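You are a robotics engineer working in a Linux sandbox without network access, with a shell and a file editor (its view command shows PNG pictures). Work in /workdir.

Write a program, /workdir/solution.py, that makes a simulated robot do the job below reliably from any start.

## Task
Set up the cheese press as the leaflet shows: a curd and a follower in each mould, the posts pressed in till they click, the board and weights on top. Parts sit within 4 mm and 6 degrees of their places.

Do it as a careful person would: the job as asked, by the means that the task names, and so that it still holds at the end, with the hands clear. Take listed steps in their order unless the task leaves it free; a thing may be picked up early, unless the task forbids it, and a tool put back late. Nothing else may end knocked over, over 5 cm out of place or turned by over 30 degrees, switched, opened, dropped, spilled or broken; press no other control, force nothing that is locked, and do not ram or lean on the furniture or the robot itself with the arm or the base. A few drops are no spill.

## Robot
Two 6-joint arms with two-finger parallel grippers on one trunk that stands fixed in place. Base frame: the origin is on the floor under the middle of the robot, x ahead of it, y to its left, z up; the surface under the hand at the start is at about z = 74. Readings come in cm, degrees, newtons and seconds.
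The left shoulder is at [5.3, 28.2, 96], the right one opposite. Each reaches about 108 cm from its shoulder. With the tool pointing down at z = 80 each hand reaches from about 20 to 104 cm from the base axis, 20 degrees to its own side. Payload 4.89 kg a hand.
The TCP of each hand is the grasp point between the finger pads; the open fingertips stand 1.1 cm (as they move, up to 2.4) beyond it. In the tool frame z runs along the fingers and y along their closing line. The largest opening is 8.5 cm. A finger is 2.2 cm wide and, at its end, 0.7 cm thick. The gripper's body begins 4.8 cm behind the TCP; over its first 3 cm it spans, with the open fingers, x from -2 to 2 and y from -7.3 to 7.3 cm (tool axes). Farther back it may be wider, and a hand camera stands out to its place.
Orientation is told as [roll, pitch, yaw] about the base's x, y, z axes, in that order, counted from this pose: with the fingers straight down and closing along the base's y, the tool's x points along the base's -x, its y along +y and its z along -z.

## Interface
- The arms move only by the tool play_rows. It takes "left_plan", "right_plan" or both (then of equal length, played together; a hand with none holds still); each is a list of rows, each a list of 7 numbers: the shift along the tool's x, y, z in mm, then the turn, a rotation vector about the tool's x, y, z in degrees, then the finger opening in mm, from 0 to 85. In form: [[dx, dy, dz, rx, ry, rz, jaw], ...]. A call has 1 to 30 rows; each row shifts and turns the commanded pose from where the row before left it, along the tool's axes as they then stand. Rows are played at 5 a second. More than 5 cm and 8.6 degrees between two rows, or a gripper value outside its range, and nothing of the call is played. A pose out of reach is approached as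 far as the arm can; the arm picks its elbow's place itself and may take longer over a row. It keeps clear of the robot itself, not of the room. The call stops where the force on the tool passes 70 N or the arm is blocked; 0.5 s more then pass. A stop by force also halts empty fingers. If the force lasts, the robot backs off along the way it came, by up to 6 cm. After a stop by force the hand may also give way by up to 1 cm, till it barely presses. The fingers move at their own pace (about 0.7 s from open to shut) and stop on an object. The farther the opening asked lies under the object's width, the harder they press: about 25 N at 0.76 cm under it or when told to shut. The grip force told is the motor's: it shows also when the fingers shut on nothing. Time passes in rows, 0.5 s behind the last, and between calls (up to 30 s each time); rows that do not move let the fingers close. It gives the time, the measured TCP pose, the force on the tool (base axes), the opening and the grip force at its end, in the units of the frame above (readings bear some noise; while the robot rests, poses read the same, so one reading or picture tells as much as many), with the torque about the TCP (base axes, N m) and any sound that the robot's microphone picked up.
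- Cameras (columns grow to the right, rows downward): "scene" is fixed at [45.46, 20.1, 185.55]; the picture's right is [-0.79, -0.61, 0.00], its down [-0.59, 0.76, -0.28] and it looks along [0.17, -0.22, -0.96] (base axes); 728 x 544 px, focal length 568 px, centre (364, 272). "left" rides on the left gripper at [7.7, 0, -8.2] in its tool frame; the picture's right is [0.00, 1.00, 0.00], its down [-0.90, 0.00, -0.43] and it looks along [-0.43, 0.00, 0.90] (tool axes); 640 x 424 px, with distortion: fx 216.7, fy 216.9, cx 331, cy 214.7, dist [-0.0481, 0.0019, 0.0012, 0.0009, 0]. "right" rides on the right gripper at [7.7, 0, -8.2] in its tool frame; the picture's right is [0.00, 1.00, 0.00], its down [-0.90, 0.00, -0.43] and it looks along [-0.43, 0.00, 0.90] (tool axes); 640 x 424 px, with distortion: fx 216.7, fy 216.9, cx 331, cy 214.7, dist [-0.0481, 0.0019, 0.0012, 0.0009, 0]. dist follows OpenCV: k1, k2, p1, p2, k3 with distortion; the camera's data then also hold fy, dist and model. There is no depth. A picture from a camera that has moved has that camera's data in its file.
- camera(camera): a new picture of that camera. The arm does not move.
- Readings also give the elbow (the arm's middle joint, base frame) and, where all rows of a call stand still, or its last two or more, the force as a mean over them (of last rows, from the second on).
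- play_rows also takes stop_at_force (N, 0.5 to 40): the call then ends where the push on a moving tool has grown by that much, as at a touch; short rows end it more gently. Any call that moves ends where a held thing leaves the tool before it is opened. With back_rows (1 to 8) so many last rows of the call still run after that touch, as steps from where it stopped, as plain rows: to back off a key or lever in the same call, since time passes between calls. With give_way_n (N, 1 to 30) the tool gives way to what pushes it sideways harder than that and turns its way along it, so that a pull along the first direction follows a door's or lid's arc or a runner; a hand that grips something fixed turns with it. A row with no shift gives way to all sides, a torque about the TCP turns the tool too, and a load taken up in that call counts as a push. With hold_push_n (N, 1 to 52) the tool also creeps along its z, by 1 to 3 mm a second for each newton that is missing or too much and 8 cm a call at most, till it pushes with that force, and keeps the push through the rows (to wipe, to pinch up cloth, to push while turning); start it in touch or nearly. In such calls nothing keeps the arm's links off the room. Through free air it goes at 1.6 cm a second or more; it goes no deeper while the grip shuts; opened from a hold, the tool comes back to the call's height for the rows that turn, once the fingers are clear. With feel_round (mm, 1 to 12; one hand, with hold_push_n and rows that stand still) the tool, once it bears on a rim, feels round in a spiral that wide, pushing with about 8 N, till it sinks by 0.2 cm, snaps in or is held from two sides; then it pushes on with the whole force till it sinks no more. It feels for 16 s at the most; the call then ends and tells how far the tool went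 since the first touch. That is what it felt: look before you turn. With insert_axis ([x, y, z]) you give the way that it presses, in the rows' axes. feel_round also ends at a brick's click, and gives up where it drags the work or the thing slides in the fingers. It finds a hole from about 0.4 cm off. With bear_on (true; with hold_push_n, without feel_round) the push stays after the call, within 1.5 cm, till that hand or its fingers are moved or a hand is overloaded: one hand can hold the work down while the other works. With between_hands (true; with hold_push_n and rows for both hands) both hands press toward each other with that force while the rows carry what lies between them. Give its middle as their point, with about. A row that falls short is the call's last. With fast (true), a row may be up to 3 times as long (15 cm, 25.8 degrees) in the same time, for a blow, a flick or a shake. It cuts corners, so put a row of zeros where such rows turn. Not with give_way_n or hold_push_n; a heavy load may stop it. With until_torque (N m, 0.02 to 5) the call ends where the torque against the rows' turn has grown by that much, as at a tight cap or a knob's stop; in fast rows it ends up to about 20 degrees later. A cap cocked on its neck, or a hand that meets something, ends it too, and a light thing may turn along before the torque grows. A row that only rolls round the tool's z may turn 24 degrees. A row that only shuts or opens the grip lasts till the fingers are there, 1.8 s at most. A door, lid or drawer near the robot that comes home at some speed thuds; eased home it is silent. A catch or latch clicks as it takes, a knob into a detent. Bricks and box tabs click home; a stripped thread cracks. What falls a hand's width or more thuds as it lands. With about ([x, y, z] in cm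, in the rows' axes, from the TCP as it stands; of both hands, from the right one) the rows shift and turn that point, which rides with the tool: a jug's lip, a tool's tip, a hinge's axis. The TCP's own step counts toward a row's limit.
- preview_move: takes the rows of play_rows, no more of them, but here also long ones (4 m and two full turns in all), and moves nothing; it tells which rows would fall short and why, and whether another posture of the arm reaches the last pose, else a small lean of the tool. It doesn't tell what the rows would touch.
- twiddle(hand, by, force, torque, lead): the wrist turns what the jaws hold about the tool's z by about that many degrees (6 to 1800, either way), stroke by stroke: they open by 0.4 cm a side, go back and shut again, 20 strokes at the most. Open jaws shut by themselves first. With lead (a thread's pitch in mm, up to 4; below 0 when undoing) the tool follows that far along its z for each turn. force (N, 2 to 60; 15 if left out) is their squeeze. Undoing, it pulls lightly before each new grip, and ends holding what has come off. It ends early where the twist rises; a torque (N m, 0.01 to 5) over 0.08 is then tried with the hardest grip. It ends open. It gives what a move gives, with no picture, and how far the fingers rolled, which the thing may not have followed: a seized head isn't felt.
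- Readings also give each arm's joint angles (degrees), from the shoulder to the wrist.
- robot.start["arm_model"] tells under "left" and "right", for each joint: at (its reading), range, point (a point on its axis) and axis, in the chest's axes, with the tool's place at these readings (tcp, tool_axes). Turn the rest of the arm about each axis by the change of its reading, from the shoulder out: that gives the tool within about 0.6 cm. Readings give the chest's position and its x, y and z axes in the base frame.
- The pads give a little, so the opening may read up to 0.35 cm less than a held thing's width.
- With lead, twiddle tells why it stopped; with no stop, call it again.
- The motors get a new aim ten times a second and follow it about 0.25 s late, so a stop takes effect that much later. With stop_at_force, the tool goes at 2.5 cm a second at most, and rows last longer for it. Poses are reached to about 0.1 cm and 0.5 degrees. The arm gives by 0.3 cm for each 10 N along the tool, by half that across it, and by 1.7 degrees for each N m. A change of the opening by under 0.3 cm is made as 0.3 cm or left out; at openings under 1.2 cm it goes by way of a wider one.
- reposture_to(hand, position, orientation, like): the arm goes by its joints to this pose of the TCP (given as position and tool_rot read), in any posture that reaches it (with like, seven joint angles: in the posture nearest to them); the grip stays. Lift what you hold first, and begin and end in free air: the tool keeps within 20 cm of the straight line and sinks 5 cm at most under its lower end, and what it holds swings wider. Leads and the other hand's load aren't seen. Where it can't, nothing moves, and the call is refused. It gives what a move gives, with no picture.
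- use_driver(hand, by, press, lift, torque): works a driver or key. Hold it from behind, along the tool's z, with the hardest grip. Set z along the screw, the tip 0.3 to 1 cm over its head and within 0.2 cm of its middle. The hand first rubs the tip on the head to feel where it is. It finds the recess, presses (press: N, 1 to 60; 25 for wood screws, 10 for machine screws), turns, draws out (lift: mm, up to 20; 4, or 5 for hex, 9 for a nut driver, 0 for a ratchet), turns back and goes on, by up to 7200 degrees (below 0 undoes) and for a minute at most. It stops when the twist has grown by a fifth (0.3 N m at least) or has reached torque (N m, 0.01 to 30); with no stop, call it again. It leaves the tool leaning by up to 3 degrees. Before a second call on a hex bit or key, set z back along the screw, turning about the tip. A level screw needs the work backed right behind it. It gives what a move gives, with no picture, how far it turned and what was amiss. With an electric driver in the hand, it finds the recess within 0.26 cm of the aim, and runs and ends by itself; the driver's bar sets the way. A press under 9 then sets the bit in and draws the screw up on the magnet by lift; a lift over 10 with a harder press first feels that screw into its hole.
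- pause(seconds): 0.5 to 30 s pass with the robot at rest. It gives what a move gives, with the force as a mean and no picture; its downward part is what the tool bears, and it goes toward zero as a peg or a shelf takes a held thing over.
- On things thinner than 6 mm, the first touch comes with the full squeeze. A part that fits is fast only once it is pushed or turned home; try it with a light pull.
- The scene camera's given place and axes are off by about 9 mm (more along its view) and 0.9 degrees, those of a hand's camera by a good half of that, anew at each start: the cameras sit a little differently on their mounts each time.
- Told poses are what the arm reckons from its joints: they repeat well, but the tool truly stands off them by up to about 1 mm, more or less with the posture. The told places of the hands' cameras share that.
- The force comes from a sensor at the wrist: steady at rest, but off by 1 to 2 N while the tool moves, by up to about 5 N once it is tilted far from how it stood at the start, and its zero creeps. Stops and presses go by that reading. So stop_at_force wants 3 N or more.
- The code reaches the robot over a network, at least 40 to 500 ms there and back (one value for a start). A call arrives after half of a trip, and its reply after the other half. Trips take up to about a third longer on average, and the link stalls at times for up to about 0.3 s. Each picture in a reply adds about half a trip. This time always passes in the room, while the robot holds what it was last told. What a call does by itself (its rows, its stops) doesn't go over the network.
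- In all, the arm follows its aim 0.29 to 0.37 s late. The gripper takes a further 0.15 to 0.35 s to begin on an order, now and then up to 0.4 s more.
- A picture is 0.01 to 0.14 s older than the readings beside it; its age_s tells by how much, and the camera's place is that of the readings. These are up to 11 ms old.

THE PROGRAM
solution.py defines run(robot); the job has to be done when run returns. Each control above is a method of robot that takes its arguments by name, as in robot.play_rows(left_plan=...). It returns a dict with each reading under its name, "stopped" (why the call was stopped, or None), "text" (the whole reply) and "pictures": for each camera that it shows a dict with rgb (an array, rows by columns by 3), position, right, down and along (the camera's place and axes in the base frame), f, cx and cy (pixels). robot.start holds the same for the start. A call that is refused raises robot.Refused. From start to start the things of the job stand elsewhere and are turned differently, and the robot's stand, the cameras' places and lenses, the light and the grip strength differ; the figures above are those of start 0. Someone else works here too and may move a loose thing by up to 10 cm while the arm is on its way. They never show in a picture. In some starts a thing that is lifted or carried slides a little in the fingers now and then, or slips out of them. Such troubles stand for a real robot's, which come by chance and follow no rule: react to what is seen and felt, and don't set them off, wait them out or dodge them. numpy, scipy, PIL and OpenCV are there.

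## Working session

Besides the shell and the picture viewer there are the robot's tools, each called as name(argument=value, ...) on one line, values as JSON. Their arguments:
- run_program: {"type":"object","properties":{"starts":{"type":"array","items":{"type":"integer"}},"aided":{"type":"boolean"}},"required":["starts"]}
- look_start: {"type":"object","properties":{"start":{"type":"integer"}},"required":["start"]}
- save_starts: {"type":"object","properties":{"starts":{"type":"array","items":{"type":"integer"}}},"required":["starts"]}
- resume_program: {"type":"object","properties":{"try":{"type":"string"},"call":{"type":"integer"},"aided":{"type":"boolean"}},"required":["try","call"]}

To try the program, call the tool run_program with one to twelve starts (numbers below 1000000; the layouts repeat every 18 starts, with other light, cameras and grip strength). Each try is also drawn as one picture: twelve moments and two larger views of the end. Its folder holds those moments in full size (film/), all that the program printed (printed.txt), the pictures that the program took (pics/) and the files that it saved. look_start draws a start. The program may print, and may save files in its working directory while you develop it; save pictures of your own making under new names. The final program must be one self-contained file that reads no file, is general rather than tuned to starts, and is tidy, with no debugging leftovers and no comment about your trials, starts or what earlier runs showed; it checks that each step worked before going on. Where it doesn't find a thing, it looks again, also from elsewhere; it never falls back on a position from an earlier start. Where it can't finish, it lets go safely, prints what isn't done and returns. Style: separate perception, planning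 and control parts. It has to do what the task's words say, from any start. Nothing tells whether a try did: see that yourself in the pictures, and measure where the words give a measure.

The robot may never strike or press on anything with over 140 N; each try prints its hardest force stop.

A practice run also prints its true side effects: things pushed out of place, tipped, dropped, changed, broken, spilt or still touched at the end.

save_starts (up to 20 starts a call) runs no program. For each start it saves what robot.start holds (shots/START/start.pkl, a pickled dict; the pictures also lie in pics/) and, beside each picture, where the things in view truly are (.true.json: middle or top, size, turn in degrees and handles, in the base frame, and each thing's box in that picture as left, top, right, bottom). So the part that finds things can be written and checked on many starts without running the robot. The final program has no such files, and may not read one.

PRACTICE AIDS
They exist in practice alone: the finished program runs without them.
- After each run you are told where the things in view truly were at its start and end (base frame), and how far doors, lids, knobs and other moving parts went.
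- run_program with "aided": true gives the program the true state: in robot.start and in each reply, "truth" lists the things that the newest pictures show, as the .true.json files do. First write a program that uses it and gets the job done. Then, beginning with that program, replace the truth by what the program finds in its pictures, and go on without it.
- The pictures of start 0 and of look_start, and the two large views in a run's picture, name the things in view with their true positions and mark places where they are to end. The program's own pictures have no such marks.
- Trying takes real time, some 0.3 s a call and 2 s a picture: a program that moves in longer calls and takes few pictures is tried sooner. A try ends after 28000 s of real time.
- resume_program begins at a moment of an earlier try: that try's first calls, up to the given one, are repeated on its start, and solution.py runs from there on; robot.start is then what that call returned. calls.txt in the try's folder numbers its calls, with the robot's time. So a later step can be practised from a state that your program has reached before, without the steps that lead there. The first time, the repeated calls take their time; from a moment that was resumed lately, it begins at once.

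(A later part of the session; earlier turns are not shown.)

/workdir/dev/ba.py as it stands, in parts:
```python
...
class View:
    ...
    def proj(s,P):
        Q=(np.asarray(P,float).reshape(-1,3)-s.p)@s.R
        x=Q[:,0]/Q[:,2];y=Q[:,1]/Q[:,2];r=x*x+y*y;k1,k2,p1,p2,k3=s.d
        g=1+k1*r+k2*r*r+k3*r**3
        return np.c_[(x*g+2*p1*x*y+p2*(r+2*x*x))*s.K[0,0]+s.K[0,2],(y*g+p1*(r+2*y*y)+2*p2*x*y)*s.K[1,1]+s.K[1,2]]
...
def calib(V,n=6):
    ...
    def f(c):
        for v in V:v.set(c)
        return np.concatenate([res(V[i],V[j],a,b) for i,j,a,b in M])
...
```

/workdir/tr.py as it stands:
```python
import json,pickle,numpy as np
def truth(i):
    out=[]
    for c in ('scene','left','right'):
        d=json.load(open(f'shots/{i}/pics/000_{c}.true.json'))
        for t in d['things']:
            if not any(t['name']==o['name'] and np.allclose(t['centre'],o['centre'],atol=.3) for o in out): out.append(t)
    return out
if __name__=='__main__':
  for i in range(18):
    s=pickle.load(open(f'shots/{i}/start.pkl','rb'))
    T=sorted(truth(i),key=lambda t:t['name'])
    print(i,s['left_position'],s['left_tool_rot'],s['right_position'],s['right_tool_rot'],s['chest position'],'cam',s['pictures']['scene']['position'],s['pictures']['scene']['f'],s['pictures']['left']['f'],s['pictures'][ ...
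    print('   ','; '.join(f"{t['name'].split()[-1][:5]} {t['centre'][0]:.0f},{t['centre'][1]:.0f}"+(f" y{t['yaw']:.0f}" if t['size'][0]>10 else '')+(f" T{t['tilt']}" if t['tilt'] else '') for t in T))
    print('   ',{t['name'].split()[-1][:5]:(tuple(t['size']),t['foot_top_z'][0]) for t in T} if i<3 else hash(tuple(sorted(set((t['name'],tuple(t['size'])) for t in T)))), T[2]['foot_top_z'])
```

View /workdir/pics/a.png

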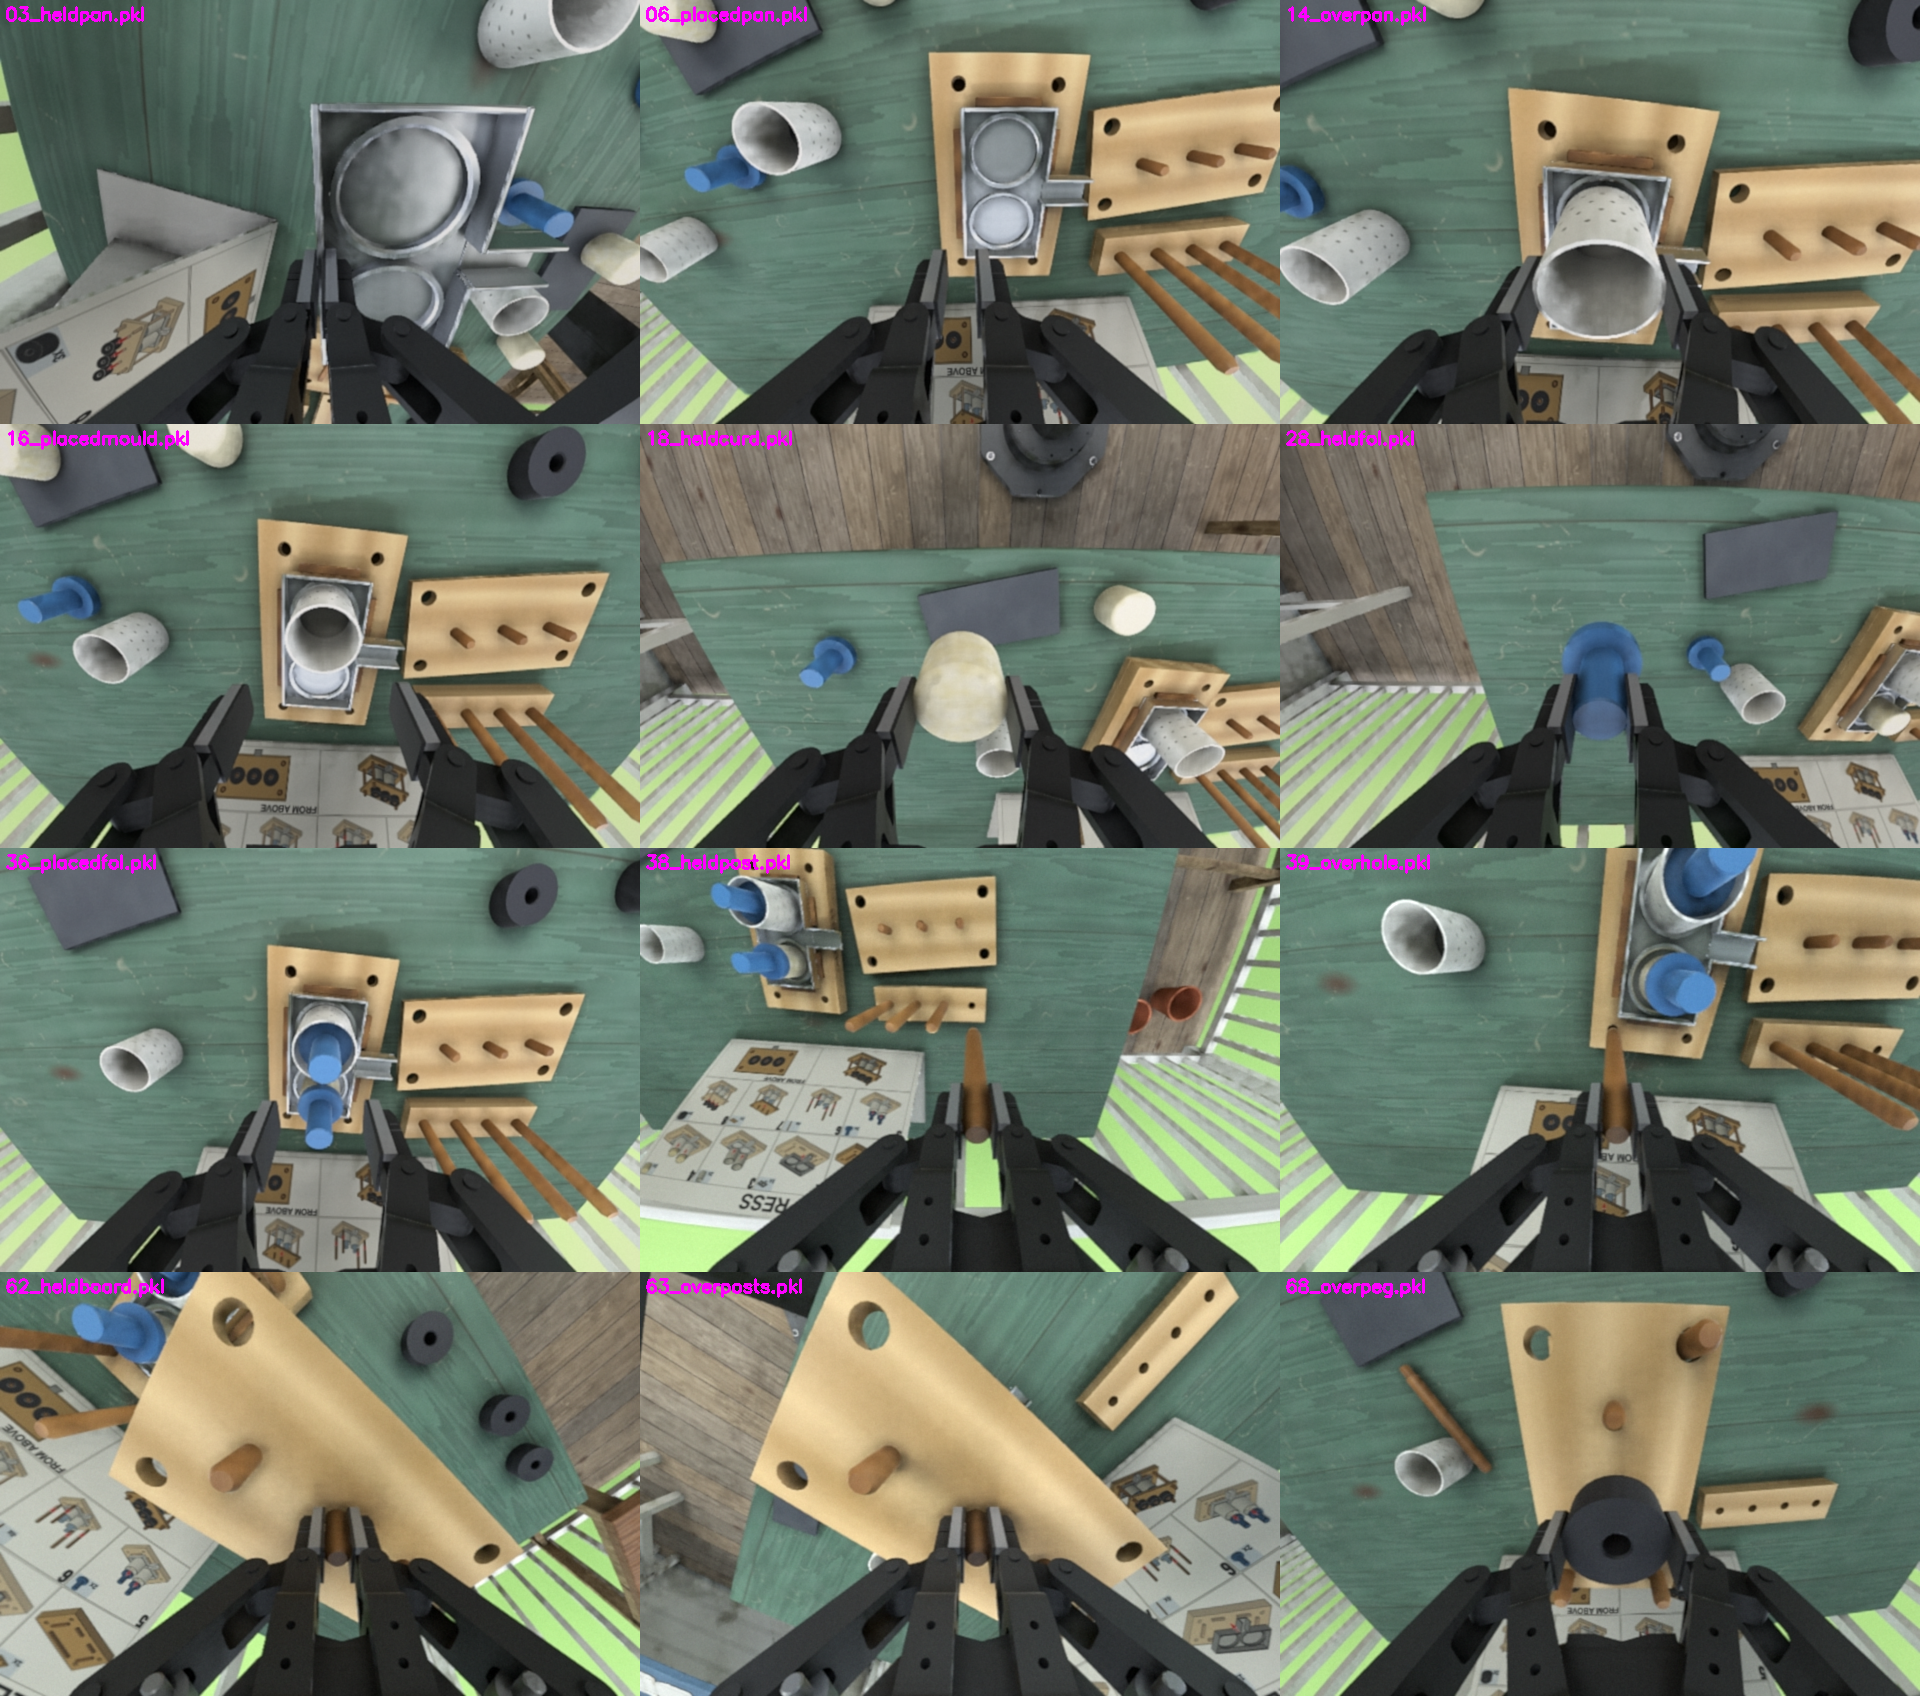

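```bash
cd /workdir; mkdir -p src; cat > src/a_geometry.py <<'E'
"""Sets up the cheese press: pan, moulds, curds, followers, posts, board, weights.

Lengths are in cm, angles in degrees, forces in newtons. Poses are 4 x 4 matrices.
The file has five parts: geometry and models, perception, planning, control, the job.
"""
from dataclasses import dataclass, field

import cv2
import numpy as np
from scipy.spatial import ConvexHull
from scipy.spatial.transform import Rotation

# =============================================================================
# Geometry and models
# =============================================================================

TABLE_Z = 74.0
UP = np.array([0.0, 0.0, 1.0])
TOOL_DOWN = np.diag([-1.0, 1.0, -1.0, 1.0])


def frame(axes=np.eye(3), origin=(0, 0, 0)):
    pose = np.eye(4)
    pose[:3, :3], pose[:3, 3] = axes, origin
    return pose


def shift(x=0.0, y=0.0, z=0.0):
    return frame(origin=(x, y, z))


def turn(x=0.0, y=0.0, z=0.0):
    return frame(cv2.Rodrigues(np.radians([x, y, z], dtype=float))[0])


def small_move(step):
    """The pose for a shift and a rotation vector."""
    return shift(*step[:3]) @ turn(*step[3:6])


def inverse(pose):
    return frame(pose[:3, :3].T, -pose[:3, :3].T @ pose[:3, 3])


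def apply(pose, points):
    return np.asarray(points, float) @ pose[:3, :3].T + pose[:3, 3]


def rotation_vector(pose):
    return Rotation.from_matrix(pose[:3, :3]).as_rotvec(degrees=True)


def norm(vectors):
    return np.linalg.norm(vectors, axis=-1)


def wrap(angle, period=360.0):
    return (angle + period / 2) % period - period / 2


def heading(pose):
    return np.degrees(np.arctan2(-pose[0, 1], pose[1, 1]))


def tilt(pose):
    return np.degrees(np.arccos(np.clip(pose[2, 2], -1, 1)))


def swing(source, target):
    """The least rotation that takes one unit vector to another."""
    axis = np.cross(source, target)
    angle = np.degrees(np.arctan2(norm(axis), source @ target))
    return turn(*(axis / norm(axis) * angle)) if norm(axis) > 1e-9 else turn(x=angle)


def circle(radius, z, x=0.0, y=0.0, count=40):
    angle = np.linspace(0, 2 * np.pi, count, endpoint=False)
    return np.c_[x + radius * np.cos(angle), y + radius * np.sin(angle), np.full(count, z)]


def lathe(*profile, x=0.0):
    """The corners of a convex body of revolution, from (radius, height) pairs."""
    return np.vstack([circle(radius, z, x) for radius, z in profile])


def box(xs, ys, zs):
    return np.array([(x, y, z) for x in xs for y in ys for z in zs], float)


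def polyline(corners, z, spacing=0.4):
    """Points along a level chain of corners, and for each a step to its right."""
    points, steps = [], []
    for start, end in zip(np.array(corners[:-1], float), np.array(corners[1:], float)):
        length = norm(end - start)
        along = (end - start) / length
        for distance in np.arange(spacing, length - spacing / 2, spacing):
            points.append([*(start + along * distance), z])
            steps.append([along[1], -along[0], 0.0])
    return np.array(points), np.array(steps)


def rectangle(half_x, half_y, z):
    signs = [(-1, -1), (1, -1), (1, 1), (-1, 1), (-1, -1)]
    return polyline([(a * half_x, b * half_y) for a, b in signs], z)


def opening(radius, z, x=0.0, y=0.0):
    """Points round the rim of a hole, and for each a step into it."""
    points = circle(radius, z, x, y)
    return points, ([x, y, z] - points) / radius


@dataclass(eq=False)
class Shape:
    """A rigid part. Its origin is the middle of its underside; z is up when it stands."""
    name: str
    colour: str
    solids: list                                  # convex pieces, as their corners
    rims: list = field(default_factory=list)      # edges of the top face, used for the outline
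    holes: list = field(default_factory=list)     # dark openings in the top face
    period: float = 0.0                           # turn after which it is the same; 0 if round
    reversible: bool = False                      # the same upside down

    def __post_init__(self):
        self.corners = np.vstack(self.solids)
        self.height = self.corners[:, 2].max()
        self.middle = np.array([0.0, 0.0, self.height / 2])
        self.radius = norm(self.corners[:, :2]).max()
        self.faces = [np.unique(ConvexHull(solid[::2] if len(solid) > 16 else solid)
                                .equations.round(4), axis=0) for solid in self.solids]

    def distance(self, points):
        """How far points, given in the shape's frame, lie outside it at the least."""
        return np.min([(points @ f[:, :3].T + f[:, 3]).max(axis=-1) for f in self.faces], axis=0)


BASE_TOP = 3.0
SOCKETS = [(x, y) for x in (-9.8, 9.8) for y in (-4.5, 4.5)]
RAIL_Y = 4.8
PAN_FLOOR = 0.4
PAN_WALL_Y = 4.06
RINGS = (-3.85, 3.85)
MOULD_FLOOR = 0.4
TENON = 1.5
BOARD_TOP = 1.4
PEGS = (0.0, -6.1, 6.1)
RACK_TOP = 2.6
RACK_SLOTS = (-7.5, -2.5, 2.5, 7.5)

BASE = Shape("base", "wood", [box((-12.2, 12.2), (-7, 7), (0, BASE_TOP))],
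             rims=[rectangle(12.2, 7, BASE_TOP)],
             holes=[opening(0.65, BASE_TOP, *at) for at in SOCKETS], period=180)
PAN = Shape("drip pan", "steel",
            [box((-7.8, 7.8), (-4.2, 4.2), (0, 2)), box((-1.4, 1.4), (-8.8, -4.2), (0, 2))],
            rims=[polyline([(1.4, -8.8), (1.4, -4.2), (7.8, -4.2), (7.8, 4.2), (-7.8, 4.2),
                            (-7.8, -4.2), (-1.4, -4.2), (-1.4, -8.8)], 2.0, 0.3)], period=360)
MOULD = Shape("mould", "white", [lathe((3, 0), (3, 6.6))], holes=[opening(2.75, 6.6)])
CURD = Shape("curd", "cream", [lathe((2.1, 0), (2.45, 0.4), (2.45, 3.6), (2.1, 4))],
             reversible=True)
FOLLOWER = Shape("follower", "blue", [lathe((2.55, 0), (2.55, 1)), lathe((1.3, 1), (1.3, 5.8))])
POST = Shape("post", "brown", [lathe((0.8, TENON), (0.8, 15.7), (0.55, 16.1)),
                               lathe((0.45, 0), (0.6, 0.2), (0.6, TENON))])
BOARD = Shape("board", "wood",
              [box((-11.8, 11.8), (-6.4, 6.4), (0, BOARD_TOP))]
              + [lathe((0.65, BOARD_TOP), (0.65, 4.5), (0.45, 4.8), x=x) for x in PEGS],
              rims=[rectangle(11.8, 6.4, BOARD_TOP)],
              holes=[opening(0.95, BOARD_TOP, *at) for at in SOCKETS], period=180)
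WEIGHT = Shape("weight", "iron", [lathe((2.75, 0), (2.75, 2.7))], holes=[opening(0.8, 2.7)],
               reversible=True)
RACK = Shape("rack", "wood", [box((-10, 10), (-2.8, 2.8), (0, RACK_TOP))],
             rims=[rectangle(10, 2.8, RACK_TOP)], period=180)
LEAFLET = Shape("leaflet", "paper",
                [np.vstack([box((0, 16), (-21, 21), (0,)), box((10,), (-21, 21), (28,))])],
                period=360)


def fingertip(width):
    """How far the fingertips stand beyond the TCP at this opening."""
    return np.sqrt(32.66 - (width / 2 - 0.58) ** 2) - 3.28


def gripper_solids(width):
    """The fingers, their links and the palm as convex pieces in the tool frame."""
    tip, inner = fingertip(width), width / 2
    finger = np.vstack([box((-1.1, 1.1), (inner, inner + 0.75), (tip,)),
                        box((-1.1, 1.1), (inner, inner + 1.5), (tip - 3.0, tip - 3.9))])
    links = np.vstack([box((-1.4, 1.4), (inner + 0.1, inner + 1.6), (tip - 3.9,)),
                       box((-1.9, 1.9), (inner + 0.1, inner + 3.1), (tip - 4.6, tip - 5.6)),
                       box((-1.9, 1.9), (0.6, 6.6), (-7.8,))])
    palm = np.vstack([box((-2, 2), (-2, 2), (-4.8,)), lathe((3.8, -7.8), (3.8, -15))])
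    return [finger, finger * [1, -1, 1], links, links * [1, -1, 1], palm]


CAMERA_BODY = box((3.5, 10.5), (-2.5, 2.5), (-12.5, -7.0))
WRIST = lathe((4.5, -14), (6, -20), (6, -30))


E
cat > dev/ov.py <<'E'
import sys; sys.path[:0]=['dev','src']
from ba import *
from a_geometry import *
from PIL import Image
SH={'cheese press base':BASE,'drip pan':PAN,'cheese mould':MOULD,'curd round':CURD,'follower':FOLLOWER,'pressing board':BOARD,'iron weight':WEIGHT,'press post':POST}
def tpose(t):
    T=shift(*t['centre'][:2],t['foot_top_z'][0])@turn(z=t['yaw'])
    return T@shift(0,2.3,0) if t['name']=='drip pan' else T
if __name__=='__main__':
    fs=sorted(glob.glob('runs/003_start7/*.pkl'));D=[pickle.load(open(f,'rb')) for f in fs];V=[View(d['pic']) for d in D]
    cr=calib([V[i] for i in (1,6,7,8,9,11,12,17,22)]); cl=calib([V[i] for i in (37,42,43,48,49,54,55,60,61,66,71,76)])
    print([t['centre'] for t in D[6]['truth'] if 'mould' in t['name']],[t['centre'] for t in D[7]['truth'] if 'mould' in t['name']])
    np.save('dev/c7.npy',[cr,cl])
E
python3 dev/ov.py
cat > dev/col.py <<'E'
import sys; sys.path[:0]=['dev','src','.']
from ov import *
from tr import truth
# colour statistics relative to the table
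S={}
for i in range(18):
    s=pickle.load(open(f'shots/{i}/start.pkl','rb'));T=truth(i);line=''
    for c in ('scene','left','right'):
        v=View(s['pictures'][c]);im=cv2.GaussianBlur(v.rgb.astype('f4'),(0,0),.8)+8
        L=np.log(im);a=L[...,0]-L[...,1];b=L[...,2]-L[...,1];l=L[...,1]
        g=(a<-.17)&(a>-.6)&(b>-.35)&(b<.08)&(l>3.8)
        ref=np.array([np.median(x[g]) for x in (a,b,l)]);line+=str(ref.round(2))
        F=np.dstack([a,b,l])-ref
        S.setdefault('table',[]).append(F[g][::50])
        for t in T:
            sh=SH[t['name']];P=apply(tpose(t),sh.solids[0])
            if ((P-v.p)@v.R[:,2]).min()<5:continue
            uv=v.proj(P)
            if uv.min()<0 or uv[:,0].max()>im.shape[1] or uv[:,1].max()>(544 if c=='scene' else 250):continue
            m=np.zeros(im.shape[:2],'u1');cv2.fillConvexPoly(m,cv2.convexHull(uv.astype('i4')),1)
            ng=(F[...,0]>.13)|(F[...,1]>.2)
            best=max(((np.roll(m,(y,x),(0,1))[ng].sum()-.01*(x*x+y*y),y,x) for x in range(-10,11,4) for y in range(-10,11,4)))
            m=cv2.erode(np.roll(m,best[1:],(0,1)),np.ones((3,3),'u1'),iterations=1 if sh is POST else 3)>0
            if c!='scene' or sh in(CURD,PAN,MOULD): S.setdefault(sh.name+(' S' if c=='scene' else ''),[]).append(F[m&(ng|(sh is PAN))])
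    print(i,line)
ims=[]
for k,x in S.items():
    x=np.vstack(x);print(k,len(x),np.percentile(x,[5,25,50,75,95],axis=0).T.round(2).tolist())
    row=[]
    for j,r in((1,(-1,1)),(2,(-2,1.5))):
        h=np.histogram2d(x[:,j],x[:,0],200,[r,(-.8,1.2)])[0];h=np.log1p(h);h=cv2.applyColorMap((h/h.max()*255).astype('u1'),cv2.COLORMAP_INFERNO)[::-1,:,::-1].copy()
        h[:,::20]|=40
        for q in np.arange(-2,2,.2 if j==1 else .5):
            y=int(199-(q-r[0])/(r[1]-r[0])*200)
            if 0<=y<200:h[y]|=(100 if abs(q)<.01 else 40)
        h[:,80]|=100
        h=cv2.resize(h,None,fx=1.6,fy=1.6);cv2.putText(h,k,(3,15),0,.6,(255,255,255));row.append(h)
    ims.append(np.vstack(row))
while len(ims)%6:ims.append(ims[0]*0)
Image.fromarray(np.vstack([np.hstack(ims[i:i+6]) for i in range(0,len(ims),6)])).save('pics/a.png')
E
python3 dev/col.py | head -18
```

```text
1576 0.13270964917042924 [-0.342 -8.363 20.243 -0.116  0.263  0.603] sd [0.312 2.402 5.711 0.036 0.029 0.016]
3408 0.26021534297621607 [-0.265  0.925 -1.162  0.103  0.246 -0.175] sd [0.014 0.176 0.371 0.021 0.015 0.012]
[[56.5, -20.0, 77.3], [67.1, -43.6, 77.3]] [[56.5, -20.0, 77.3], [67.1, -43.6, 77.3]]
0 [-0.32 -0.06  4.9 ][-0.23 -0.13  4.74][-0.22 -0.13  5.05]
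1 [-0.26 -0.11  4.76][-0.22 -0.15  4.76][-0.21 -0.15  4.87]
2 [-0.2  -0.16  4.78][-0.24 -0.13  4.75][-0.21 -0.16  4.78]
3 [-0.24 -0.09  4.89][-0.24 -0.08  4.99][-0.22 -0.1   5.07]
4 [-0.22 -0.15  4.74][-0.23 -0.12  4.77][-0.22 -0.14  4.97]
5 [-0.26 -0.08  4.86][-0.24 -0.1   4.9 ][-0.23 -0.12  4.94]
6 [-0.22 -0.14  4.87][-0.23 -0.15  4.77][-0.18 -0.18  4.88]
7 [-0.24 -0.11  4.75][-0.25 -0.11  4.99][-0.23 -0.11  4.81]
8 [-0.21 -0.15  4.79][-0.21 -0.18  4.81][-0.21 -0.15  4.86]
9 [-0.24 -0.12  4.95][-0.26 -0.11  4.87][-0.22 -0.12  5.16]
10 [-0.21 -0.14  4.85][-0.22 -0.13  4.91][-0.23 -0.12  4.9 ]
11 [-0.18 -0.16  4.99][-0.2  -0.12  5.11][-0.19 -0.15  5.07]
12 [-0.2  -0.17  4.81][-0.24 -0.14  4.84][-0.21 -0.19  4.81]
13 [-0.25 -0.11  5.08][-0.22 -0.14  4.9 ][-0.26 -0.1   5.1 ]
14 [-0.19 -0.17  4.78][-0.17 -0.18  5.02][-0.22 -0.16  4.99]
15 [-0.26 -0.1   4.89][-0.25 -0.1   4.85][-0.23 -0.11  4.86]
16 [-0.24 -0.13  4.73][-0.23 -0.13  4.91][-0.3  -0.12  4.77]
17 [-0.19 -0.15  4.74][-0.23 -0.12  4.89][-0.21 -0.16  4.97]
```

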